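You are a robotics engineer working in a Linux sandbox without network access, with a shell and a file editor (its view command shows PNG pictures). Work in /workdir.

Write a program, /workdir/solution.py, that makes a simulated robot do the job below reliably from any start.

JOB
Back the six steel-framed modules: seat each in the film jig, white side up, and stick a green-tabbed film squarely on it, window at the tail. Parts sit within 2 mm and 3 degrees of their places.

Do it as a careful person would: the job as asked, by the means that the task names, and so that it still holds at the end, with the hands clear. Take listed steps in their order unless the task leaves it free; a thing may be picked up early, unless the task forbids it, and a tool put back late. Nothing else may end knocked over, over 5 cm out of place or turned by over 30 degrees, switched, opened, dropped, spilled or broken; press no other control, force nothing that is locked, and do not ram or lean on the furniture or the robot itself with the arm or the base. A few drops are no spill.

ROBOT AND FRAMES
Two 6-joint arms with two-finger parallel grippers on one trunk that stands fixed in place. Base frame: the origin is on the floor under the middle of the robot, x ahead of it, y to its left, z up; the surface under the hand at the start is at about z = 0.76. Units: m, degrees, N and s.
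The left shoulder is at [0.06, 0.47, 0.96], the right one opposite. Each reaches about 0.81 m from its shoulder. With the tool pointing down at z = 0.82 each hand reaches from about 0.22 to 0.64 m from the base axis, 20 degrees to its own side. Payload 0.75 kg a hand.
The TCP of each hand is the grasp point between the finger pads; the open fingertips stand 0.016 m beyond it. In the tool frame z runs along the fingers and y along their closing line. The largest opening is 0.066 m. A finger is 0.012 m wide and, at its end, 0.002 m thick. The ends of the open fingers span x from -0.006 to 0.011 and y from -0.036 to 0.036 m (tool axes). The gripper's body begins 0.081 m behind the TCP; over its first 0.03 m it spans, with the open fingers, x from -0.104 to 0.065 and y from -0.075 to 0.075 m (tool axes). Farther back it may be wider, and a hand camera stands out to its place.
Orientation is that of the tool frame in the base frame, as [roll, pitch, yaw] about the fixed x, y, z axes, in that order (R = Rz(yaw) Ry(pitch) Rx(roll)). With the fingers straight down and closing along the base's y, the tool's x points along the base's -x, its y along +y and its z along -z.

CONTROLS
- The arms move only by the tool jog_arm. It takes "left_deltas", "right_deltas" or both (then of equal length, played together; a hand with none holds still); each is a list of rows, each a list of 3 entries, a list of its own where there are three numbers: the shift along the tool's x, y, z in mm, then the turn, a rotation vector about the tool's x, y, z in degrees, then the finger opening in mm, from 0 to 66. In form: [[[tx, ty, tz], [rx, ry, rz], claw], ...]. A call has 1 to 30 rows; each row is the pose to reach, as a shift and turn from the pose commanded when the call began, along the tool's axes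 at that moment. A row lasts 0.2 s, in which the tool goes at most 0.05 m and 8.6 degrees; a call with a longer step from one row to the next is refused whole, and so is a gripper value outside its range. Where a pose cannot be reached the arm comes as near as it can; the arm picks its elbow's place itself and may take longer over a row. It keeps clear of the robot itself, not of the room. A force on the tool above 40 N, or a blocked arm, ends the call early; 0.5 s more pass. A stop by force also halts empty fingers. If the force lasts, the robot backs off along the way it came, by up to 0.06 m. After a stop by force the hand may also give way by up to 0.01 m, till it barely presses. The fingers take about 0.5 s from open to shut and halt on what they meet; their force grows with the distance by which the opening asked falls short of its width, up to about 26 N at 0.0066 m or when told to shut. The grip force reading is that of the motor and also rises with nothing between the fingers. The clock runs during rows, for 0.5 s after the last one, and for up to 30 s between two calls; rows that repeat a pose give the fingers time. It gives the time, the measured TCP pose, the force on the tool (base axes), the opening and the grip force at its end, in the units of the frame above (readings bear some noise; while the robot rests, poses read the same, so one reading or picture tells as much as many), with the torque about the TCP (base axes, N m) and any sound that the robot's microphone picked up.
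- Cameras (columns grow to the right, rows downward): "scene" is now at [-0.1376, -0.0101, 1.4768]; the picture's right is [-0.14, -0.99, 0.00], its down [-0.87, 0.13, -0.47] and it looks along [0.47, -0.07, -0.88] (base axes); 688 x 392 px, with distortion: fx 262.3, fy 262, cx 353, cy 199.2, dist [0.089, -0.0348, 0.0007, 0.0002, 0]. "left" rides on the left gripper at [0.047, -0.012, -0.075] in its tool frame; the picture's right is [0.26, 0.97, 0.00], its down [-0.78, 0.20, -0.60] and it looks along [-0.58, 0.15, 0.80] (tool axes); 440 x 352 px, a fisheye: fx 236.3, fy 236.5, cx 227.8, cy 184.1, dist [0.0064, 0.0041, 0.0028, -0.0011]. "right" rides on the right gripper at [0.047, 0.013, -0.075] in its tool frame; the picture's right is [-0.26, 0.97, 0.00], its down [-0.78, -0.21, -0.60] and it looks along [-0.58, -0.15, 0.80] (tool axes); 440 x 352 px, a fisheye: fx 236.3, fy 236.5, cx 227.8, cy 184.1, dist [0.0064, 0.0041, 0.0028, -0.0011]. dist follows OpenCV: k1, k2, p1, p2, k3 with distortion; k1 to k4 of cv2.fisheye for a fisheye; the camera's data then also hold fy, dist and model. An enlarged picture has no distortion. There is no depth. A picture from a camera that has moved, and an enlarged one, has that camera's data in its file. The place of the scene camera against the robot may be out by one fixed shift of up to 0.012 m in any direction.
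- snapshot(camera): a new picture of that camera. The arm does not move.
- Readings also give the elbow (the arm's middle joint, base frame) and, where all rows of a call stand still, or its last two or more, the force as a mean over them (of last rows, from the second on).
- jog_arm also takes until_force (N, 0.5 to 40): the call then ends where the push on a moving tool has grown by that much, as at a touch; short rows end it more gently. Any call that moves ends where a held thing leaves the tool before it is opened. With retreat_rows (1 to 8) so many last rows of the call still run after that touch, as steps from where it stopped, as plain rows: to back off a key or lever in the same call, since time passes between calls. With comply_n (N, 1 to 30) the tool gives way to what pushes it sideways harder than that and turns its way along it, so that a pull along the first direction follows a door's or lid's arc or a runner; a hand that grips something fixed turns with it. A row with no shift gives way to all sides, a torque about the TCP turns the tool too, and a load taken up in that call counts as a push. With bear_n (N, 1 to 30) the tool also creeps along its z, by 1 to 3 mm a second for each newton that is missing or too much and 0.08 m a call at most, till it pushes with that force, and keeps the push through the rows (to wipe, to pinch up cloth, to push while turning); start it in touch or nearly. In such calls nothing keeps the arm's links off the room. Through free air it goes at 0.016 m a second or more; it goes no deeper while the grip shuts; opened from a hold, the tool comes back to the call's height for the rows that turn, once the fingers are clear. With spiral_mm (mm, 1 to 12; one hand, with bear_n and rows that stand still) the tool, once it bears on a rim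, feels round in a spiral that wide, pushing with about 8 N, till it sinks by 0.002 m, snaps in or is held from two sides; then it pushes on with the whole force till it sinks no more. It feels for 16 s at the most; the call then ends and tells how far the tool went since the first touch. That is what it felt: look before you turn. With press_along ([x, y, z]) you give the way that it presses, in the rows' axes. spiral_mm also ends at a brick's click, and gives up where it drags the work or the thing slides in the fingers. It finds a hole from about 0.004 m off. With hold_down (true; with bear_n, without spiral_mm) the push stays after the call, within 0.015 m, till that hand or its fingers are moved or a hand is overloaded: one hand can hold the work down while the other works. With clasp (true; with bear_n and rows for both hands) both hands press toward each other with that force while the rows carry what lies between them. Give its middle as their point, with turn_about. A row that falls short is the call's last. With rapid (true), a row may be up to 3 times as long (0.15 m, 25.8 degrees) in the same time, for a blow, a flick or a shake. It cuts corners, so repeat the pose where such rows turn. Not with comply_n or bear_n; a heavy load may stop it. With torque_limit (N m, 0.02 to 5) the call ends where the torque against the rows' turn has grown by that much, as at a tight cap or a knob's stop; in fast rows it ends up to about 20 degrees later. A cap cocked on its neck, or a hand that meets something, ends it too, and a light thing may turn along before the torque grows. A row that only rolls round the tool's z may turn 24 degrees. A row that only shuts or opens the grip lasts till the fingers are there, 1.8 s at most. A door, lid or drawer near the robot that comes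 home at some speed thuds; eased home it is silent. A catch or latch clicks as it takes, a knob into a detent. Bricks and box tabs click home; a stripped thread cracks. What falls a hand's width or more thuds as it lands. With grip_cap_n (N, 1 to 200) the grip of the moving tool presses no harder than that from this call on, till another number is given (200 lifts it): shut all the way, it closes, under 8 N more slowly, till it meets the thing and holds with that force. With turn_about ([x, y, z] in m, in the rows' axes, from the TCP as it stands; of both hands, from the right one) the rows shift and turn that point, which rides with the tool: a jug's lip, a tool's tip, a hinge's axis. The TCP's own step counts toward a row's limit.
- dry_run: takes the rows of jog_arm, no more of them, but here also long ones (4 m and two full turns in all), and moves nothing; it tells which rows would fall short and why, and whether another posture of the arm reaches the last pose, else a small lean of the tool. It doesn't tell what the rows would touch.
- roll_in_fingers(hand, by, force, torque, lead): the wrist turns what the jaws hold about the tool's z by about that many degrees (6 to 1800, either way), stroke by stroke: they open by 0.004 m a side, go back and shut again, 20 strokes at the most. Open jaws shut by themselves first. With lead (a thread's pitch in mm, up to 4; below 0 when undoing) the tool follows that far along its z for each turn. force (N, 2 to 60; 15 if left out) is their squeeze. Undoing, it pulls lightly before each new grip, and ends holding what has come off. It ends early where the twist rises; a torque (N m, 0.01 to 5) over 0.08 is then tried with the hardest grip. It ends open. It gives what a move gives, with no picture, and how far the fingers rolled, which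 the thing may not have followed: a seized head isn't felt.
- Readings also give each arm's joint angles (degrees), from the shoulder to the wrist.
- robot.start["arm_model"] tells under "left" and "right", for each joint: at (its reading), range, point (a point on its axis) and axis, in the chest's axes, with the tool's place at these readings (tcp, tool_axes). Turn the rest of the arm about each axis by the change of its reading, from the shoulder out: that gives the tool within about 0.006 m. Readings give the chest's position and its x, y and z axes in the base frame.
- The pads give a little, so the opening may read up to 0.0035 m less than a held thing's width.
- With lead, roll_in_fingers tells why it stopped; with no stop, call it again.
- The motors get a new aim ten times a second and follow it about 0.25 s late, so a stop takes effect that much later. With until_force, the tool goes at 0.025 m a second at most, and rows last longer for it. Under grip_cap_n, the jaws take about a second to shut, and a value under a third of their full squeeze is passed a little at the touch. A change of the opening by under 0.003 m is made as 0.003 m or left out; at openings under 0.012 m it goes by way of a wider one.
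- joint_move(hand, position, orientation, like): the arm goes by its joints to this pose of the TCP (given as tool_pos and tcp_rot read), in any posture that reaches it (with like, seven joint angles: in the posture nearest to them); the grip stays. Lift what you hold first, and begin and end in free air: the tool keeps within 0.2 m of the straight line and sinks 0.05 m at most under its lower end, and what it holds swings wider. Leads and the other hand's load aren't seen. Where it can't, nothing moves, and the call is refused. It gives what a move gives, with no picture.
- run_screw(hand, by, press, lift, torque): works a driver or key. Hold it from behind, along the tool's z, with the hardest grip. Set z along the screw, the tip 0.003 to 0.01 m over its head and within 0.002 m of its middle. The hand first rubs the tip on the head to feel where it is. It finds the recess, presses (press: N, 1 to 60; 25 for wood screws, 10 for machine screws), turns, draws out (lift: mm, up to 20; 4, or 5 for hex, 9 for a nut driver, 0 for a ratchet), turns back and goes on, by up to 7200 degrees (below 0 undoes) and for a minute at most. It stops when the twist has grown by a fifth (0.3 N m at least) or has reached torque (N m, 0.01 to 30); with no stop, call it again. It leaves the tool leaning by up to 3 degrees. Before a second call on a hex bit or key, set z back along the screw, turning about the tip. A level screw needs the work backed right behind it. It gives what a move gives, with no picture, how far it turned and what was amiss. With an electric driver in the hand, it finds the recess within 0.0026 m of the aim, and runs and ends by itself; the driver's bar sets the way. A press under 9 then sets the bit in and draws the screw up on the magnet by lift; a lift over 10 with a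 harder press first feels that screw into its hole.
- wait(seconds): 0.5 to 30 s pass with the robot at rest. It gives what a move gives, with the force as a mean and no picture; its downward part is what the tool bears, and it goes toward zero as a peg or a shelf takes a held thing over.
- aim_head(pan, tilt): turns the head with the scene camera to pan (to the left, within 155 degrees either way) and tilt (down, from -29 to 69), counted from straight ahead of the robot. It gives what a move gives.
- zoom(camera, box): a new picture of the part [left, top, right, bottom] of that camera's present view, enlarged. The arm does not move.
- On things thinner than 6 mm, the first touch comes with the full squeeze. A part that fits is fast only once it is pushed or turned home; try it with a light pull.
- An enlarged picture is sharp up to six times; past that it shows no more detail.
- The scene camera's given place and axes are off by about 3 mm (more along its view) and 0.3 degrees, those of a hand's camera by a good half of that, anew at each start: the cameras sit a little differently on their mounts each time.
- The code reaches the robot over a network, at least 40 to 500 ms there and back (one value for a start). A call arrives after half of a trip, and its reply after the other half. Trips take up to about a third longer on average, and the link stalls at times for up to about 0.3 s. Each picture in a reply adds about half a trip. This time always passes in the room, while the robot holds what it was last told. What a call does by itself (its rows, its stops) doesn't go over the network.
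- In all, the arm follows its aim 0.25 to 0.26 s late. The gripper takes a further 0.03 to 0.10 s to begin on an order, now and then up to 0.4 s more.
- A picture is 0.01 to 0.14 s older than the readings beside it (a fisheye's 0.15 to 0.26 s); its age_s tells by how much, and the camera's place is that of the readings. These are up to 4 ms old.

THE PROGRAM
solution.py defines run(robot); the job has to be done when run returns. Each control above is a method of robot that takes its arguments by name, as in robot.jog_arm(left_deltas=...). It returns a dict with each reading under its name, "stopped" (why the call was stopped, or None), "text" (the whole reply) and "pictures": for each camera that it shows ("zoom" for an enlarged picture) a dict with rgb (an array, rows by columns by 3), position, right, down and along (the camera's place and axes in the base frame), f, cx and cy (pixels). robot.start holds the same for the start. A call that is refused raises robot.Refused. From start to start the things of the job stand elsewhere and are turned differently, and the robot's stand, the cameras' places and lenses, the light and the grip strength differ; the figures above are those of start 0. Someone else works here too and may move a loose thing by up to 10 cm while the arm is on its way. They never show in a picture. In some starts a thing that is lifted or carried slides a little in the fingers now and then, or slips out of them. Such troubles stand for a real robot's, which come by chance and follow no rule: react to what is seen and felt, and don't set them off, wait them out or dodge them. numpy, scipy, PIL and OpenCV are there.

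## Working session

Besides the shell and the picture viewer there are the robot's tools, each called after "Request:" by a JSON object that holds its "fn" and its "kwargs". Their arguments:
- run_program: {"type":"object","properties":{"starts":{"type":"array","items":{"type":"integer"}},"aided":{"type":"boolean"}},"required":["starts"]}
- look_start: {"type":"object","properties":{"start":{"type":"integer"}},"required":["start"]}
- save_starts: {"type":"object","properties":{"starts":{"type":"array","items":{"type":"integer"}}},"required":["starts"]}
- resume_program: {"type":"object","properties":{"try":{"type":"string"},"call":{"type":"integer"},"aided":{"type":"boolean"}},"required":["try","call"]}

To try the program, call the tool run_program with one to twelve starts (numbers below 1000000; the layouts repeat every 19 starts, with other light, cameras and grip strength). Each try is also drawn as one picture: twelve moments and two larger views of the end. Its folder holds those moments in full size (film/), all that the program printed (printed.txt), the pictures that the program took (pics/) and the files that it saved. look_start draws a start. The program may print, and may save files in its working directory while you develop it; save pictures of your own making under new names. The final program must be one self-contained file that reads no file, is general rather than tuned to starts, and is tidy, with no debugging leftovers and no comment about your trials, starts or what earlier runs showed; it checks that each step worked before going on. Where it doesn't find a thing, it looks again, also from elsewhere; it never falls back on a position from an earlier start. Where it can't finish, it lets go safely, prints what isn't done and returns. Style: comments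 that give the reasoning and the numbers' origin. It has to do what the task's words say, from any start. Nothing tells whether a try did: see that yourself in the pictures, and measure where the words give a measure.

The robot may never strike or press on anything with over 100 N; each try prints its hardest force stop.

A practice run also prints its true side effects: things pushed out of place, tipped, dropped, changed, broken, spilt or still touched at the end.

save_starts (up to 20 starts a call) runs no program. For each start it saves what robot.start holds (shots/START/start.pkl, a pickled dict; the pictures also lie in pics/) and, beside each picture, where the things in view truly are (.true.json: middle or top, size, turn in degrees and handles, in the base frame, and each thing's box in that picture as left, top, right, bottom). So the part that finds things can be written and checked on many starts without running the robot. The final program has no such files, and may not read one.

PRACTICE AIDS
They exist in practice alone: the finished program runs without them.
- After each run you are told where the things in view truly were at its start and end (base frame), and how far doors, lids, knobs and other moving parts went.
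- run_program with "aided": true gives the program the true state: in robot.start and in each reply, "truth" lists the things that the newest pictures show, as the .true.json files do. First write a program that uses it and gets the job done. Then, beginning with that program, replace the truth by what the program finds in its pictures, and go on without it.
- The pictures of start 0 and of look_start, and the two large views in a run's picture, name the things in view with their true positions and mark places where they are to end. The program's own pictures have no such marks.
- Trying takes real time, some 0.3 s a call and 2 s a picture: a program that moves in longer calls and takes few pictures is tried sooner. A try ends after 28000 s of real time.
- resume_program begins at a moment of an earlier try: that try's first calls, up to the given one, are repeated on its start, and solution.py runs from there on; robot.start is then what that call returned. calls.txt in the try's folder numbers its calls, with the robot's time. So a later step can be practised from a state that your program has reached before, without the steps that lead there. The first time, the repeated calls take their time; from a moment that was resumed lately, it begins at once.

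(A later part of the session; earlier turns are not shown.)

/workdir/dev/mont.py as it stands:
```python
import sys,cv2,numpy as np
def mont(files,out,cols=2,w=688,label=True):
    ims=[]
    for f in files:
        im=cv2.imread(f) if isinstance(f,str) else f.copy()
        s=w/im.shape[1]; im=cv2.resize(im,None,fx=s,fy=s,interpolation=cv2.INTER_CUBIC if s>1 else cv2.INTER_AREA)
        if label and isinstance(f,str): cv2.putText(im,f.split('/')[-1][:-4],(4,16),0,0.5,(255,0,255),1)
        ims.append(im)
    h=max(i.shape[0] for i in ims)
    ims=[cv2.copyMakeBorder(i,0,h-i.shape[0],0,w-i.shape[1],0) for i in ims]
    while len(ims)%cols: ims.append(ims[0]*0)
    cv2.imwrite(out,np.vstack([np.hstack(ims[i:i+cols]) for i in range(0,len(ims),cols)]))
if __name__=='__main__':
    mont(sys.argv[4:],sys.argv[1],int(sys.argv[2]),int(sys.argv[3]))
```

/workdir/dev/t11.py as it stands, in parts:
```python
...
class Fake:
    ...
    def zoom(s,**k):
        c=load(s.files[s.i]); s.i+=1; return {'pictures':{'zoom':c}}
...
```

```bash
cd /workdir; ls runs/029_start48/pics | head -12; cat dev/t11.py; cat dev/hooks.py | head -60; for r in runs/029_start* runs/028_start*; do echo $r $(grep LINER $r/log.txt | head -1); done
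```

```text
000_left.json
000_left.png
000_right.json
000_right.png
000_scene.json
000_scene.png
004_scene.json
004_scene.png
005_zoom.json
005_zoom.png
006_zoom.json
006_zoom.png
import sys; sys.path.insert(0,'/workdir/dev')
from lib import *
import builtins
class Fake:
    """replays the head pictures of a run in order"""
    def __init__(s,run):
        s.files=sorted(f[:-4] for f in glob.glob(f'/workdir/runs/{run}/pics/*.png') if ('zoom' in f or 'scene' in f) and not f.split('/')[-1].startswith('000')); s.i=0
    def aim_head(s,**k): pass
    def snapshot(s,**k):
        c=load(s.files[s.i]); s.i+=1; return {'pictures':{'scene':c}}
    def zoom(s,**k):
        c=load(s.files[s.i]); s.i+=1; return {'pictures':{'zoom':c}}
def views_of(run,n=3):
    o=Overview(Fake(run)); assert o.find_jig(); L=o.find_liner(); o.look_at_jig(o.jig)
    return o,[o.look(np.zeros(2),np.ones(2)) for _ in range(n)]
if __name__=='__main__':
  for run in sys.argv[1:]:
    o,vs=views_of(run); v=vs[1]
    for tab in v.blobs('blue',MODULE.usual_z-.0027):
        kind=MODULE; view=v
        tips = [(0, 0, 0)] + [(18 * DEG * np.cos(a), 18 * DEG * np.sin(a), 0) for a in np.arange(0, 360, 60) * DEG]
        guesses = np.array([shifts(pose(tab, (0, 0, yaw)), 4 * MM, 4 * MM) @ pose(turn=tip) @ pose(-kind.tab) for yaw in np.arange(0, 360, 10) * DEG for tip in tips])
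        scores = np.array([view.match(kind.shape, group).max() for group in guesses])
        found=[]
        for group in guesses[np.argsort(-scores)[:6]]:
            start = view.search(kind.shape, group, spread((1.5, 1.5, 1), (3, 3, 3)))
            expected = level((*start[:2, 3], kind.usual_z), yaw_of(start))
            fit = view.fit(kind.shape, start, expected, spread((10, 10, 8), 15))
            found.append((fit.share, view.match(kind.shape, fit.pose[None])[0], fit.pose))
        print(tab*1000)
        for a,b,T in found: print('    %.2f %.2f'%(a,b),T[:3,3]*1000,Rotation.from_matrix(T[:3,:3]).as_euler('xyz',degrees=True))
    cv2.imwrite('/tmp/col.png',np.vstack([np.hstack([v.colours[c] for c in cs]) for cs in (('light','yellow'),('blue','orange'))])*255)

# ---- DEV ONLY
import pickle, time, traceback
np.set_printoptions(linewidth=220,precision=1,suppress=True)
def tw(t): return np.r_[t[:3]*1000,t[3:]/DEG]
def pp(T): return np.r_[T[:3,3]*1000,Rotation.from_matrix(T[:3,:3]).as_euler('xyz',degrees=True)]
LOG=open('log.txt','w'); NOW=[0.0]; N=[0]; TRUTH={}
def log(*a):
    print(f'{NOW[0]:6.1f}',*a,file=LOG,flush=True)
def draw(view,items,scale=2):
    im=cv2.resize(np.clip(view.rgb,0,255).astype(np.uint8)[:,:,::-1],None,fx=scale,fy=scale,interpolation=cv2.INTER_CUBIC)
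    h=cv2.resize(view.hidden,None,fx=scale,fy=scale,interpolation=cv2.INTER_NEAREST)>0; im[h,0]=np.minimum(im[h,0].astype(int)+40,255)
    for shape,T in items:
        i,px,n,sp=view._silhouette(shape,T)
        if len(i)==0: continue
        d,ok=view._edges(px,apply(T,shape.points[i])[:,2],n,shape.colour[i],2.5)
        for u,o,dd in zip(px,ok,d): cv2.circle(im,tuple(np.round((u+.5)*scale-.5).astype(int)),1 if scale>1 else 0,((0,255,0) if abs(dd)<1 else (0,255,255)) if o else (255,0,255),-1)
    return im
def save(v,items,name):
    N[0]+=1; cv2.imwrite(f'o{N[0]:03d}_{name}.jpg',draw(v,items),[cv2.IMWRITE_JPEG_QUALITY,80]); return f'o{N[0]:03d}'
def wrap(cls,name):
    def deco(f):
        old=getattr(cls,name); setattr(cls,name,lambda self,*a,**k: f(old,self,*a,**k))
    return deco
FITS=[]; TOUCH=[False]
@wrap(Arm,'press')
def _(old,self,n):
    TOUCH[0]=True; old(self,n); TOUCH[0]=False
_lies=lies_at
def lies_at(view,kind,T):
    FITS.clear(); r=_lies(view,kind,T); sh,f=bestfit()
    if f.share>.3: log('     lies',kind.name,r,'%.2f m%.2f'%(f.share,view.match(sh,f.pose[None])[0]),tw(twist_between(T,f.pose)))
    return r
@wrap(View,'fit')
def _(old,self,shape,*a,**k):
    r=old(self,shape,*a,**k); FITS.append((shape,r)); return r
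def bestfit(key='share'):
    shape,f=max(FITS,key=lambda x:getattr(x[1],key)); return shape,f
@wrap(Arm,'_read')
def _(old,self,reply):
    old(self,reply); NOW[0]=reply['time_s']
@wrap(Arm,'_jog')
def _(old,self,commands):
    q0,c0=self.angles,self.command
    try:
        old(self,commands)
        with open('jogs.pkl','ab') as f: pickle.dump((self.side,q0,c0,np.array(commands),self.angles,self.part.kind.name if self.part else None,self.lags.copy(),TOUCH[0],list(self.reply[self.side+'_force']),NOW[0]),f)
    except Trouble:
        log('   STOP',self.reply['stopped'],'DRY',DRY[0][:300]); raise
    if 'reach' in self.reply['text']: log('   REACH',[l for l in self.reply['text'].split('\n') if 'reach' in l])
    snd=[v for k,v in self.reply.items() if 'sound' in k or 'heard' in k]
    if snd and snd[0]: log('   sound',snd)
@wrap(Arm,'line')
def _(old,self,goal,touching=False):
    TOUCH[0]=touching; old(self,goal,touching); TOUCH[0]=False; m=(apply(self.pose,TIP)-apply(goal,TIP))*1000
    log('      line','T' if touching else ' ',m,'turn %.1f'%(norm(twist_between(goal,self.pose)[3:])/DEG),'F',np.array(self.reply[self.side+'_force']))
@wrap(Arm,'travel')
def _(old,self,goal,lack):
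    old(self,goal,lack); log('      travel',self.side,pp(goal),(apply(self.pose,TIP)-apply(goal,TIP))*1000,'q',self.angles/DEG)
@wrap(Arm,'grip')
runs/029_start21 3.6 LINER True 0.84 [ 7.4 -272.2 -7.5 -0.1 -0.1 -0. ]
runs/029_start39 3.6 LINER True 0.92 [ 7.6 -272.2 -7.6 -0. -0.1 0. ]
runs/029_start41 3.3 LINER True 0.69 [ 7.3 -267.4 -7.7 0. -0.3 -0. ]
runs/029_start42 3.6 LINER True 0.91 [ 7.3 -272.1 -7.6 0. -0.2 0. ]
runs/029_start43 3.9 LINER True 0.99 [ 6.9 -271.9 -7.5 -0. -0.3 0.1]
runs/029_start44 3.6 LINER True 0.97 [ 7.3 -272.1 -7.5 -0. -0.2 -0. ]
runs/029_start46 3.5 LINER True 0.86 [ 7.2 -271.9 -7.6 0. -0.2 0. ]
runs/029_start47 3.6 LINER True 0.85 [ 7.3 -272.2 -7.6 -0. -0.1 0. ]
runs/029_start48 3.2 LINER True 0.53 [340.2 64. -8.1 0. 0.1 1.9]
runs/029_start51 3.4 LINER True 0.88 [ 7.4 -271.9 -7.6 -0. -0.1 -0. ]
runs/028_start20 3.4 LINER True 0.90 [ 7.1 -272. -7.4 -0.1 -0.3 0. ]
runs/028_start21
runs/028_start26 3.4 LINER True 0.87 [ 7.2 -271.8 -7.6 -0. -0.2 0. ]
runs/028_start30 3.4 LINER True 0.95 [ 7.3 -272. -7.5 -0. -0.2 0. ]
runs/028_start31 3.4 LINER True 0.93 [ 7.3 -272. -7.5 -0. -0.1 -0. ]
runs/028_start35 3.9 LINER True 0.80 [ 7.3 -272.1 -7.6 -0.1 -0.2 -0. ]
```

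```bash
cd /workdir; ls runs/029_start48/pics/*.png | head -14; python3 -c "
import cv2,numpy as np,glob
fs=sorted(glob.glob('runs/029_start48/pics/*zoom.png'))[:4]
ims=[cv2.imread(f) for f in fs]
for f,i in zip(fs,ims): print(f,i.shape)
H=max(i.shape[0] for i in ims); W=max(i.shape[1] for i in ims)
o=np.zeros((2*H,2*W,3),np.uint8)
for k,i in enumerate(ims): o[k//2*H:k//2*H+i.shape[0],k%2*W:k%2*W+i.shape[1]]=i
cv2.imwrite('/tmp/a.png',o)
"; cat dev/lib.py
```

```text
runs/029_start48/pics/000_left.png
runs/029_start48/pics/000_right.png
runs/029_start48/pics/000_scene.png
runs/029_start48/pics/004_scene.png
runs/029_start48/pics/005_zoom.png
runs/029_start48/pics/006_zoom.png
runs/029_start48/pics/007_zoom.png
runs/029_start48/pics/008_zoom.png
runs/029_start48/pics/009_zoom.png
runs/029_start48/pics/010_zoom.png
runs/029_start48/pics/011_zoom.png
runs/029_start48/pics/012_zoom.png
runs/029_start48/pics/019_zoom.png
runs/029_start48/pics/032_zoom.png
runs/029_start48/pics/005_zoom.png (389, 688, 3)
runs/029_start48/pics/006_zoom.png (389, 688, 3)
runs/029_start48/pics/007_zoom.png (389, 688, 3)
runs/029_start48/pics/008_zoom.png (389, 688, 3)
import glob,json,cv2,numpy as np,pickle
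for _f in sorted(glob.glob('/workdir/src/[1-9]_*.py')): exec(compile(open(_f).read(),_f,'exec'))
np.set_printoptions(linewidth=200,precision=2,suppress=True)
def load(f):
    c=json.load(open(f+'.json')); c['rgb']=cv2.imread(f+'.png')[:,:,::-1].copy(); return c
def draw(view,items,scale=2):
    im=cv2.resize(np.clip(view.rgb,0,255).astype(np.uint8)[:,:,::-1],None,fx=scale,fy=scale,interpolation=cv2.INTER_CUBIC)
    h=cv2.resize(view.hidden,None,fx=scale,fy=scale,interpolation=cv2.INTER_NEAREST)>0; im[h,0]=np.minimum(im[h,0].astype(int)+50,255)
    for shape,T in items:
        i,px,n,sp=view._silhouette(shape,T)
        if len(i)==0: continue
        d,ok=view._edges(px,apply(T,shape.points[i])[:,2],n,shape.colour[i],2.5)
        for u,o,dd in zip(px,ok,d): cv2.circle(im,tuple(np.round((u+.5)*scale-.5).astype(int)),1 if scale>1 else 0,((0,255,0) if abs(dd)<1 else (0,255,255)) if o else (255,0,255),-1)
    return im
def tw(t): return np.r_[t[:3]*1000,t[3:]/DEG]
from mont import mont
def undist(c,box=(100,10,340,250),size=440):
    from geo import proj,camR
    f=315.3; cx,cy=237.6,331.6; R=camR(c)
    u,v=np.meshgrid(np.arange(size),np.arange(size)); P=np.stack([(u-cx)/f,(v-cy)/f,np.ones(u.shape)],-1)@R.T+np.array(c['position'])
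    uv=proj(c,P).astype(np.float32); d=dict(c); d.update(rgb=cv2.remap(c['rgb'],uv[...,0],uv[...,1],cv2.INTER_CUBIC),f=f,cx=cx,cy=cy); return d
def loadlog(f):
    out=[]
    with open(f,'rb') as h:
        while True:
            try: out.append(pickle.load(h))
            except EOFError: return out
```

View /tmp/a.png

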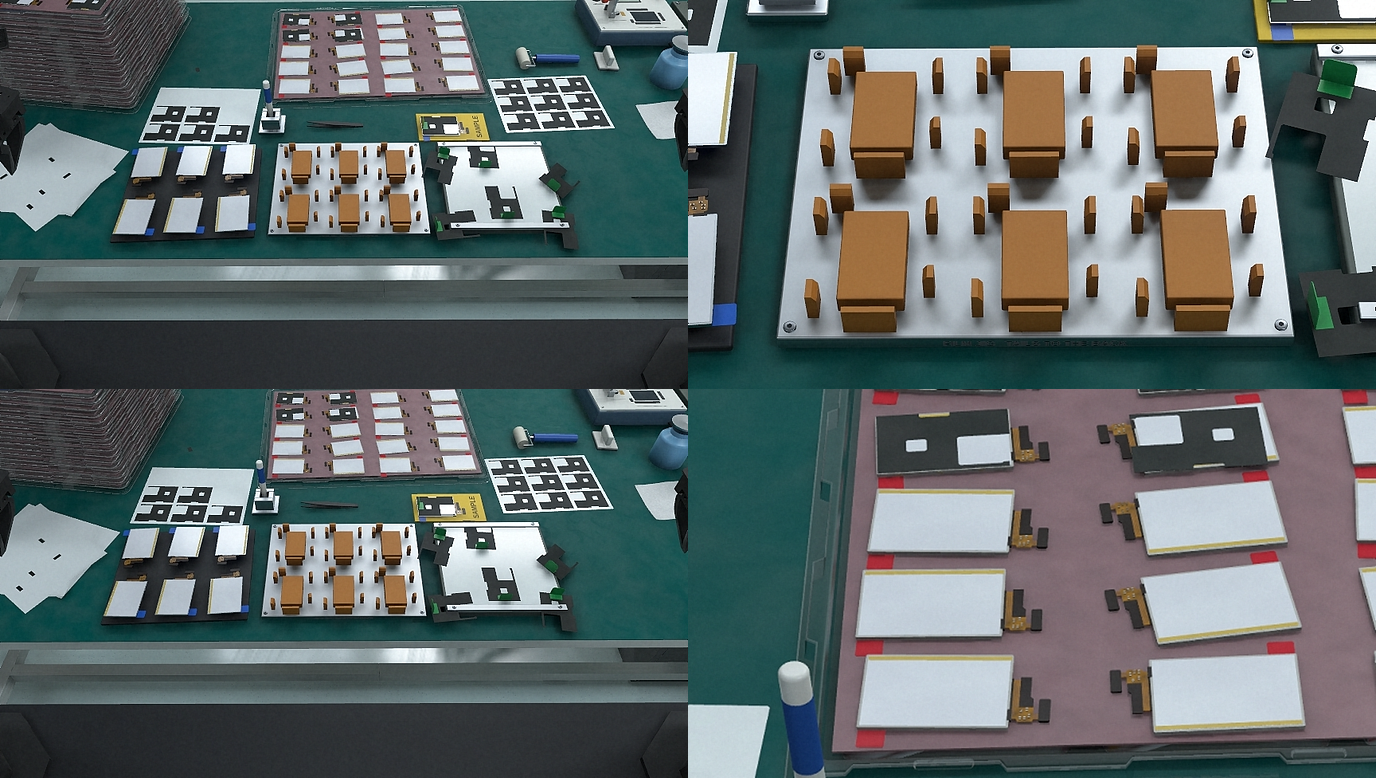

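```bash
cd /workdir; sed -n 60,130p dev/hooks.py; sed -n 431,482p runs/029_start48/log.txt | cut -c1-200
```

```text
@wrap(Arm,'grip')
def _(old,self,claw):
    old(self,claw); log('      grip',claw,'%.1f'%self.opening,self.reply[self.side+'_grip_force'],'F',np.array(self.reply[self.side+'_force']))
@wrap(Arm,'calibrate')
def _(old,self,view):
    FITS.clear(); r=old(self,view); sh,f=bestfit(); log('   calibrate',self.side,'%.2f'%f.share,tw(twist_between(self.given_mount,self.mount)),save(view,[(sh,self.pose)],'cal')); return r
@wrap(Hand,'sight_jig')
def _(old,self,view,reach):
    FITS.clear(); P=self.pose; r=old(self,view,reach); sh,f=bestfit('length')
    log('    jig',r>0,'%.2f %d'%(f.share,f.length),'tip moved',(apply(self.pose,TIP)-apply(P,TIP))*1000,tw(twist_between(P,self.pose))[3:],
        save(view,[(JIG,self.bench.jig if r else f.pose)]+([(self.part.kind.shape,self.part.pose)] if self.part else []),'jig')); return r
@wrap(Hand,'sight')
def _(old,self,view,part,learn=False):
    FITS.clear(); P=self.pose; cam=view.camera; T=part.pose
    try: old(self,view,part,learn)
    finally:
        sh,f=bestfit(); Q=view.camera@inverse(cam)@f.pose
        log('    sight',part.kind.name,'%.2f %d m%.2f'%(f.share,f.length,view.match(sh,Q[None])[0]),'off',tw(twist_between(T,f.pose)),'now',pp(Q),'tip moved',(apply(self.pose,TIP)-apply(P,TIP))*1000,save(view,[(sh,Q)],'see'))
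@wrap(Hand,'sight_held')
def _(old,self,view):
    FITS.clear(); G=self.held
    try: old(self,view)
    finally:
        sh,f=bestfit(); log('    held','%.2f %d m%.2f'%(f.share,f.length,view.match(sh,f.pose[None])[0]),'w %.1f'%self.opening,self.reply[self.side+'_grip_force'],'slip',tw(twist_between(self.pose@G,f.pose)),save(view,[(sh,f.pose)],'held') if f.share<0.55 or norm(twist_between(self.pose@G,f.pose)[:3])>.002 else '')
@wrap(Hand,'check')
def _(old,self,part,nest):
    m=tw(twist_between(self.bench.seat(nest),part.pose))
    try: old(self,part,nest)
    except Trouble: log('  CHECK',False,m); raise
    log('  CHECK',True,m)
@wrap(Hand,'pick')
def _(old,self,start,grasp):
    log(' pick',self.side,start.part.kind.name,pp(start.held),'tilt %.0f x %.0f'%(np.degrees(np.arcsin(grasp[2,0])),apply(grasp,TIP)[0]*1000),'' if start.slide is None else 'slide %s'%(start.slide[:2]*1000),'lean' if start.leaning else ''); r=old(self,start,grasp)
    if not r: log('  PICK GIVEN UP')
    return r
@wrap(Hand,'put')
def _(old,self,place):
    log(' put',place.nest,place.level,pp(place.held)); return old(self,place)
@wrap(Hand,'press_on')
def _(old,self,film,tool):
    log(' press',self.side,film.nest,pp(tool)); return old(self,film,tool)
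@wrap(Job,'survey')
def _(old,self):
    t=time.process_time(); old(self); log('SURVEY',len(self.bench.parts),self.bench.levels(),'spots',[len(s) for s in self.bench.spots.values()],'cpu %.1f'%(time.process_time()-t),'jig',pp(self.bench.jig),'tall',[p*1000 for p in self.overview.tall])
    for p in self.bench.loose(): log('     ',p.kind.name,pp(p.pose))
@wrap(Overview,'find_liner')
def _(old,self):
    FITS.clear(); r=old(self); sh,f=bestfit(); log('LINER',r is not None,'%.2f'%f.share,pp(inverse(self.jig)@f.pose)); return r
@wrap(Overview,'find_parts')
def _(old,self,known,enough):
    parts,views=old(self,known,enough)
    for v in views[:4]: save(v,[(p.kind.shape,p.pose) for p in parts],'survey')
    return parts,views
@wrap(Job,'recover')
def _(old,self):
    log('TROUBLE',traceback.format_exc().strip().split('\n')[-1]); old(self)
@wrap(Job,'step')
def _(old,self):
    if self.steps>=STEPS: return False
    return old(self)
_run=run
DRY=['']
class Spy:
    def __init__(s,r): s.r=r
    def __getattr__(s,n): return getattr(s.r,n)
    def dry_run(s,**k):
        r=s.r.dry_run(**k); DRY[0]=r['text']; return r
def run(robot):
    robot=Spy(robot); Job.MOST_SURVEYS=12
    try: _run(robot)
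    finally: log('END cpu %.0f'%time.process_time())
 734.3 SURVEY 12 (2, 2, 1, 1, 1, 1) spots [12, 48] cpu 2.2 jig [466.   -6.7 782.    0.    0.    0. ] tall [array([ 742.9, -433.2,  845. ]), array([627.7, 147.1, 845. ])]
 734.3       film [ 380.9 -189.2  774.3    0.7    0.   -84.4]
 734.3       film [ 544.8 -261.6  774.1    0.4    0.3   -2.5]
 734.3       film [ 480.9 -392.1  773.     9.2    9.7  -45.5]
 734.3       film [ 371.7 -362.8  774.1    0.1    0.8  171.1]
 734.3  pick right film [ 380.9 -189.2  774.3    0.7    0.   -84.4] tilt 45 x -35  
 750.1       travel right [ 351.1 -157.2  834.2 -180.   -45.7    5.6] [0.  0.8 1.4] q [ 62.7  57.7 111.7 -77.1  40.6 -52.2]
 750.1     sight film 0.80 479 m0.54 off [-1.3 -0.1  1.   0.2 -0.1 -0.1] now [ 380.6 -188.6  774.8    0.8   -0.1  -84.4] tip moved [ 0.  -0.6 -0.5] o106
 752.3       line   [-0.1  0.6  0.5] turn 0.4 F [-3.1 -3.8  4. ]
 752.3     sight film 0.82 499 m0.51 off [ 0.  -0.  -0.  -0.1  0.1  0.1] now [ 380.6 -188.6  774.8    0.7    0.1  -84.3] tip moved [0. 0. 0.] o107
 755.0       line T [0.6 2.3 2.2] turn 0.8 F [0.4 0.4 3.4]
 757.0       grip 0 0.0 32.6 F [-0.6 -1.   5. ]
 759.1       line T [ -2.7  -2.5 -10.6] turn 1.4 F [  3.6   6.3 -19.6]
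 760.6       line T [-0.3 -0.3 -0.1] turn 0.3 F [-3.7 -4.4  3.7]
 762.6       grip 16 15.9 0.0 F [-0.5 -0.9  2.2]
 764.5       line T [-0.   0.4  0.3] turn 0.2 F [ 1.8  4.  -5.7]
 766.4       line   [-0.6 -1.  -1.3] turn 0.6 F [ 1.8  1.8 -6.2]
 766.4 TROUBLE <run_path>.Trouble: a film is held fast
 768.3       line   [-0.6 -0.6 -0.9] turn 0.5 F [ 0.5  1.3 -5.7]
 779.1       travel right [ 306.6 -459.8 1028.4 -176.9    2.5 -177.4] [0.1 0.1 0.7] q [  4.9 101.  106.7  -0.1  84.1   4.9]
 780.0      lies film True 0.77 m0.89 [ 1.6  0.5  0.   0.1 -0.3  0.2]
 780.0      lies film True 0.76 m0.94 [-0.3  0.7  0.   0.   0.1  0.1]
 780.0      lies module True 0.86 m0.89 [ 0.2  0.3 -0.   0.6 -0.  -0.1]
 780.0      lies module True 0.73 m0.71 [-0.  -0.3  0.   0.9  0.2 -0.1]
 780.0      lies module True 0.67 m0.70 [-0.1 -0.1 -0.   0.9  0.2  0. ]
 780.0      lies module True 0.76 m0.70 [ 0.3 -0.4 -0.   0.9  0.3  0. ]
 780.0 SURVEY 11 (2, 2, 1, 1, 1, 1) spots [12, 48] cpu 3.7 jig [466.   -6.7 782.    0.    0.    0. ] tall [array([ 742.9, -433.2,  845. ]), array([627.7, 147.1, 845. ])]
 780.0       film [ 543.4 -261.1  775.6    0.6    0.4   -2.5]
 780.0       film [ 480.5 -391.6  772.9    7.4    7.7  -45.9]
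 780.0       film [ 371.8 -362.9  774.1    0.2    0.8  171.1]
 780.0  pick right film [ 371.8 -362.9  774.1    0.2    0.8  171.1] tilt 27 x -35  
 792.4       travel right [ 408.5 -349.7  841.  -179.1  -27.2  -99.3] [ 0.5 -0.5  0.1] q [ 29.7  52.9  90.6 -19.2  73.5 -37.8]
 792.4     sight film 0.85 646 m0.62 off [ 1.3  0.1  0.   0.1 -0.   0.1] now [ 371.1 -362.8  774.     0.3    0.8  171.2] tip moved [ 0.6 -0.   0. ] o112
 794.6       line   [0.5 0.4 0.1] turn 0.5 F [0.6 2.1 1.9]
 794.6     sight film 0.82 598 m0.55 off [ 0.1 -0.2 -0.1 -0.1  0.   0. ] now [ 371.  -362.6  774.     0.2    0.8  171.2] tip moved [0. 0. 0.] o113
 797.4       line T [2.7 2.  0.6] turn 0.9 F [1.9 0.9 3.4]
 799.3       grip 0 0.0 32.9 F [-1.1 -1.2  4.3]
 801.4       line T [-2.6  0.2 -9.8] turn 0.8 F [  7.7   2.4 -18.7]
 803.0       line T [-1.4  0.2  1.2] turn 0.7 F [-3.9 -1.1 -3. ]
 804.9       grip 16 15.9 0.1 F [-2.2 -0.6  0.7]
 807.0       line T [-1.3 -0.7 -3.1] turn 0.7 F [ 0.3 -1.7 -6. ]
 809.0       line   [-1.1 -0.1 -1.6] turn 0.3 F [ 5.9  3.2 -3.5]
 809.0 TROUBLE <run_path>.Trouble: a film is held fast
 810.9       line   [ 0.3 -0.3 -1.5] turn 0.3 F [ 1.4  0.6 -5.2]
 816.2       travel right [ 306.9 -460.5 1028.6 -176.8    2.5 -177.4] [-0.4 -0.4  1.3] q [  4.6 101.1 106.7   0.2  84.2   4.8]
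 817.0      lies film True 0.77 m0.89 [ 1.6  0.5  0.   0.1 -0.3  0.2]
 817.0      lies film True 0.76 m0.94 [-0.3  0.7  0.   0.   0.1  0.1]
 817.0      lies module True 0.86 m0.89 [ 0.2  0.3 -0.   0.6 -0.  -0. ]
 817.0      lies module True 0.73 m0.71 [-0.  -0.3  0.   0.9  0.2 -0.1]
 817.0      lies module True 0.67 m0.70 [-0.1 -0.1 -0.   0.9  0.2  0. ]
 817.0      lies module True 0.76 m0.70 [ 0.3 -0.4 -0.   0.9  0.3  0. ]
 817.0 SURVEY 11 (2, 2, 1, 1, 1, 1) spots [12, 48] cpu 3.5 jig [466.   -6.7 782.    0.    0.    0. ] tall [array([ 742.9, -433.2,  845. ]), array([627.7, 147.1, 845. ])]
```

```bash
cd /workdir; ls runs/029_start48/o1[01]*; python3 -c "
import cv2,numpy as np,glob
fs=sorted(glob.glob('runs/029_start48/o10[89]*survey*')+glob.glob('runs/029_start48/o11[01]*survey*'))[:4]
ims=[cv2.resize(cv2.imread(f),None,fx=.6,fy=.6,interpolation=cv2.INTER_AREA) for f in fs]
H=max(i.shape[0] for i in ims); W=max(i.shape[1] for i in ims)
o=np.zeros((2*H,2*W,3),np.uint8)
for k,i in enumerate(ims): o[k//2*H:k//2*H+i.shape[0],k%2*W:k%2*W+i.shape[1]]=i
cv2.imwrite('/tmp/a.png',o); print(fs)
"
```

```text
runs/029_start48/o100_survey.jpg
runs/029_start48/o101_see.jpg
runs/029_start48/o102_see.jpg
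runs/029_start48/o103_survey.jpg
runs/029_start48/o104_survey.jpg
runs/029_start48/o105_survey.jpg
runs/029_start48/o106_see.jpg
runs/029_start48/o107_see.jpg
runs/029_start48/o108_survey.jpg
runs/029_start48/o109_survey.jpg
runs/029_start48/o110_survey.jpg
runs/029_start48/o111_survey.jpg
runs/029_start48/o112_see.jpg
runs/029_start48/o113_see.jpg
runs/029_start48/o114_survey.jpg
runs/029_start48/o115_survey.jpg
runs/029_start48/o116_survey.jpg
runs/029_start48/o117_survey.jpg
runs/029_start48/o118_see.jpg
runs/029_start48/o119_see.jpg
['runs/029_start48/o108_survey.jpg', 'runs/029_start48/o109_survey.jpg', 'runs/029_start48/o110_survey.jpg', 'runs/029_start48/o111_survey.jpg']
```

View /tmp/a.png

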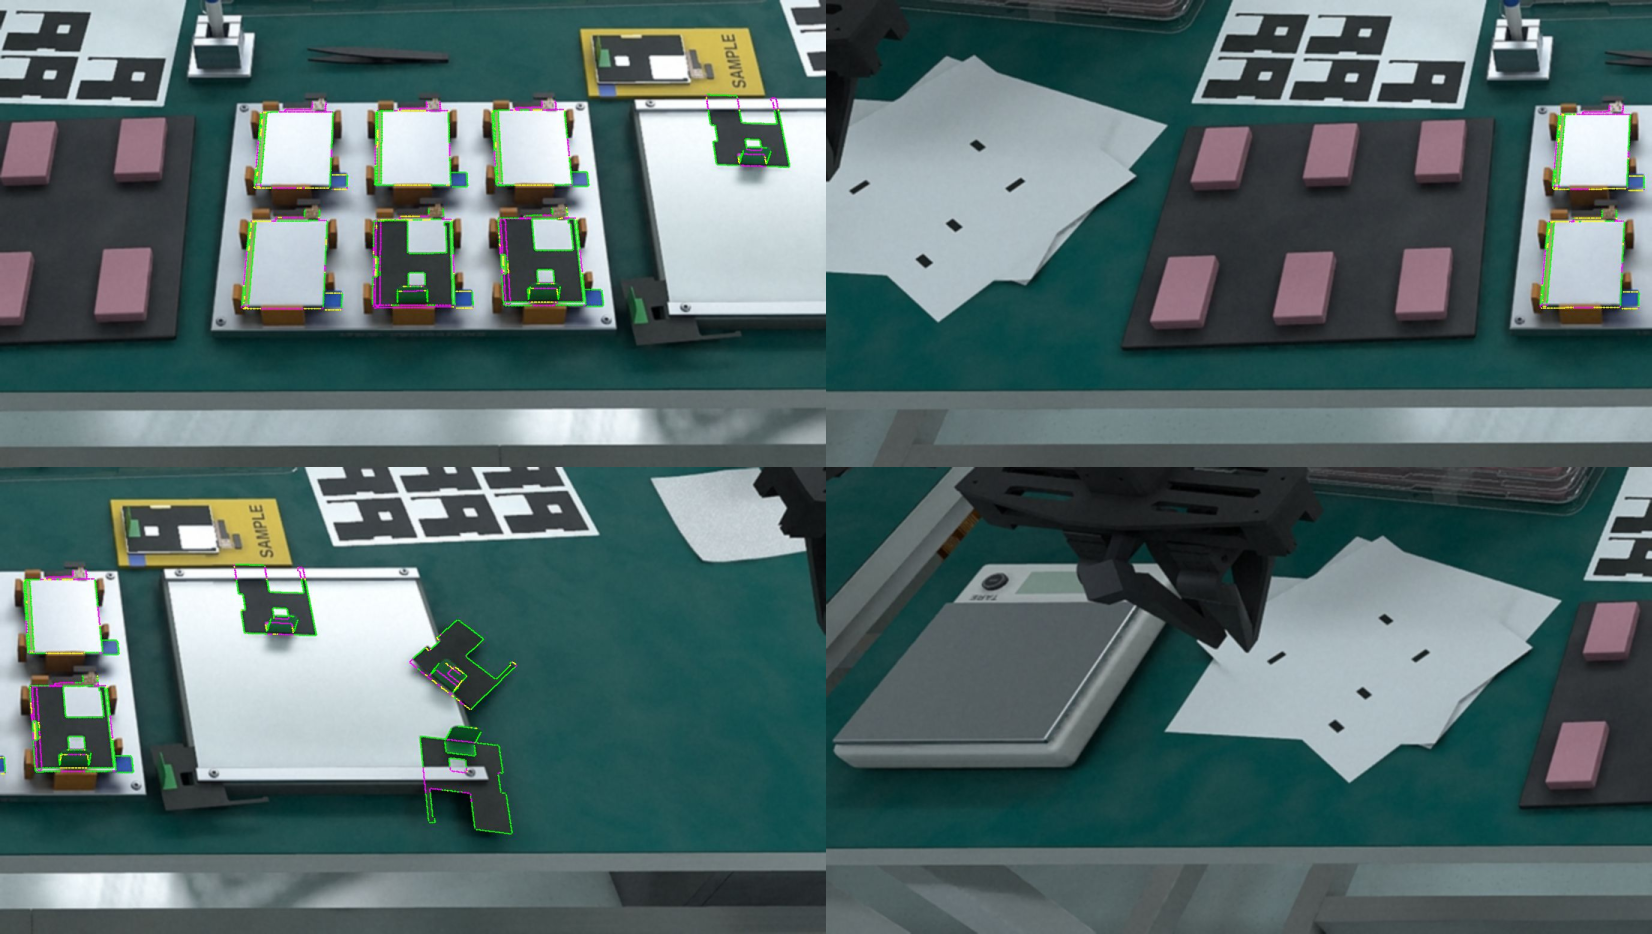

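```bash
cd /workdir; for r in runs/029_start*; do echo == $r $(tail -2 $r/log.txt | cut -c1-40 | tr '\n' ' '); grep -E "TROUBLE|CHECK False|GIVEN|STOP|sound" $r/log.txt | grep -v "does not seem" | grep -v "held fast" | cut -c1-150; done
```

```text
== runs/029_start21 1359.6 SURVEY 12 (2, 2, 2, 2, 2, 2) spot 1359.6 END cpu 83
 188.6   CHECK False [-0.2  1.  -1.6 -2.8  1.1  0.7]
 355.9   CHECK False [ 0.  -2.6  3.5 -8.2 -0.  -0.7]
 541.2   CHECK False [ 0.6 -0.  -0.6  0.8  2.9 -0.4]
 774.9   CHECK False [-0.4  0.2  4.9 -4.6  1.8  0.4]
 925.7   CHECK False [-0.9  2.   0.7  1.5  0.1 -0. ]
 958.4   CHECK False [-0.9  2.   0.4  2.1  0.7  0.2]
1105.7   CHECK False [0.3 0.9 2.7 1.7 0.5 0.5]
== runs/029_start39 1087.1 SURVEY 12 (2, 2, 2, 2, 2, 2) spot 1087.1 END cpu 54
 172.7   CHECK False [-0.7 -0.4  0.1  3.   0.   0.7]
== runs/029_start41 743.5 SURVEY 12 (2, 2, 2, 2, 2, 2) spot 743.5 END cpu 43
 173.1   PICK GIVEN UP
== runs/029_start42 940.1 SURVEY 12 (2, 2, 2, 2, 2, 2) spot 940.1 END cpu 43
 600.3   CHECK False [ 0.1 -0.1  1.6 -1.3 -0.9 -0.7]
 928.2   CHECK False [ 0.9  0.9  2.5 -5.5 -0.4 -0.1]
== runs/029_start43 1194.8 SURVEY 12 (2, 2, 2, 2, 2, 2) spot 1194.8 END cpu 50
 583.6   CHECK False [ 1.4  1.5 -0.   0.7 -0.1 -0.1]
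== runs/029_start44 1162.0 SURVEY 12 (2, 2, 2, 2, 2, 2) spot 1162.0 END cpu 71
 128.6   CHECK False [-3.1 -0.3  3.9  0.6  5.5 -0.2]
 520.5    STOP stopped in row 12 (left hand): the held thing left the tool; the commanded pose is now the measured one DRY every row is in reach
 520.5 TROUBLE <run_path>.Trouble: stopped in row 12 (left hand): the held thing left the tool; the commanded pose is now the measured one
 636.7   CHECK False [ 2.5  0.5  1.2  2.5 -0.7  0.3]
 968.7   CHECK False [-0.4 -0.5  1.   3.8 -0.7 -0.2]
== runs/029_start46 792.0 SURVEY 12 (2, 2, 2, 2, 2, 2) spot 792.0 END cpu 39
== runs/029_start47 1144.4 SURVEY 12 (2, 2, 2, 2, 2, 2) spot 1144.4 END cpu 53
 297.4   CHECK False [-1.3  0.2 -1.5 -1.9 -2.4 -0. ]
== runs/029_start48 1085.5 travel right [ 306.9 -460.3 1086.4 END cpu 88
 390.9    STOP stopped in row 6 (left hand): the held thing left the tool; the commanded pose is now the measured one DRY every row is in reach
 390.9 TROUBLE <run_path>.Trouble: stopped in row 6 (left hand): the held thing left the tool; the commanded pose is now the measured one
== runs/029_start51 784.2 SURVEY 12 (2, 2, 2, 2, 2, 2) spot 784.2 END cpu 44
  84.6   CHECK False [-1.4  0.1  1.3  2.5  0.   0. ]
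```

```bash
cd /workdir; ls runs/029_start21 | grep -v '^o[0-9]'; cat runs/029_start21/printed.txt | head -30; cat dev/s.sh; grep -E "lies" runs/029_start21/log.txt | tail -8
```

```text
calls.txt
film
film.png
jogs.pkl
log.txt
pics
printed.txt
solution.py
the module in nest 1 does not seem to be seated; looking again
the module in nest 2 does not seem to be seated; looking again
the module in nest 2 does not seem to be seated; looking again
the film in nest 5 does not seem to be seated; looking again
the film in nest 4 does not seem to be seated; looking again
the film in nest 4 does not seem to be seated; looking again
the film in nest 6 does not seem to be seated; looking again
All six modules are seated and backed.
#!/bin/bash
# compact story of a run
python3 - "$@" <<'P'
import sys,re
for run in sys.argv[1:]:
    out=[]
    for l in open(f'/workdir/runs/{run}/log.txt'):
        w=l.replace('[',' ').replace(']',' ').split()
        if len(w)<2: continue
        t=int(float(w[0]))
        if w[1]=='pick': out.append(f"\n{t} {w[2][0].upper()}{w[3][0]}({float(w[4]):.0f},{float(w[5]):.0f},{float(w[6]):.0f})t{w[11]}"+(f"x{w[13]}" if w[3]=='module' else '')+(' slide' if 'slide' in l else '')+(' lean' if 'lean' in l else ''))
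        elif w[1]=='put': out.append(f">{w[2]}"+('b' if w[2]!='None' and w[3]=='0' and 'f(' in out[-1] else '')+('~' if abs(float(w[7]))+abs(float(w[8]))>1 and w[2]!='None' else ''))
        elif w[1]=='CHECK': out.append('ok' if w[2]=='True' else 'BAD('+','.join(w[3:])+')')
        elif w[1]=='press': out.append('P')
        elif w[1]=='PICK': out.append('GIVEUP')
        elif w[1]=='TROUBLE': out.append(f'\n{t} !! '+l.split(':',1)[1].strip()[:70])
        elif w[1]=='SURVEY': out.append(f"\n{t} SURVEY {w[2]} {''.join(w[3:9])}")
        elif w[1]=='END': out.append(f'\n{t} END')
    s=' '.join(out)
    s=re.sub(r'ok( P ok)? \n(?=\d+ [LR])',r'ok | ',s)
    print('==',run,s)
P
1117.4      lies film True 0.77 m0.90 [ 0.   0.7 -0.  -0.   0.4 -0.2]
1117.4      lies film True 0.76 m0.89 [ 1.6  0.4  0.  -0.1 -0.2  0.7]
1359.6      lies film True 0.75 m0.87 [ 1.7 -0.1 -0.  -0.  -0.  -0. ]
1359.6      lies film True 0.80 m0.89 [ 1.3  0.6  0.  -0.1 -0.3  0.3]
1359.6      lies film True 0.69 m0.88 [-0.1  0.6 -0.  -0.4  0.5 -0.1]
1359.6      lies film True 0.70 m0.89 [ 0.7  1.7  0.   1.6  0.3 -0. ]
1359.6      lies film True 0.77 m0.91 [ 0.   0.7 -0.  -0.   0.4 -0.2]
1359.6      lies film True 0.75 m0.90 [ 0.8  0.3  0.   0.1 -0.2  0.5]
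```

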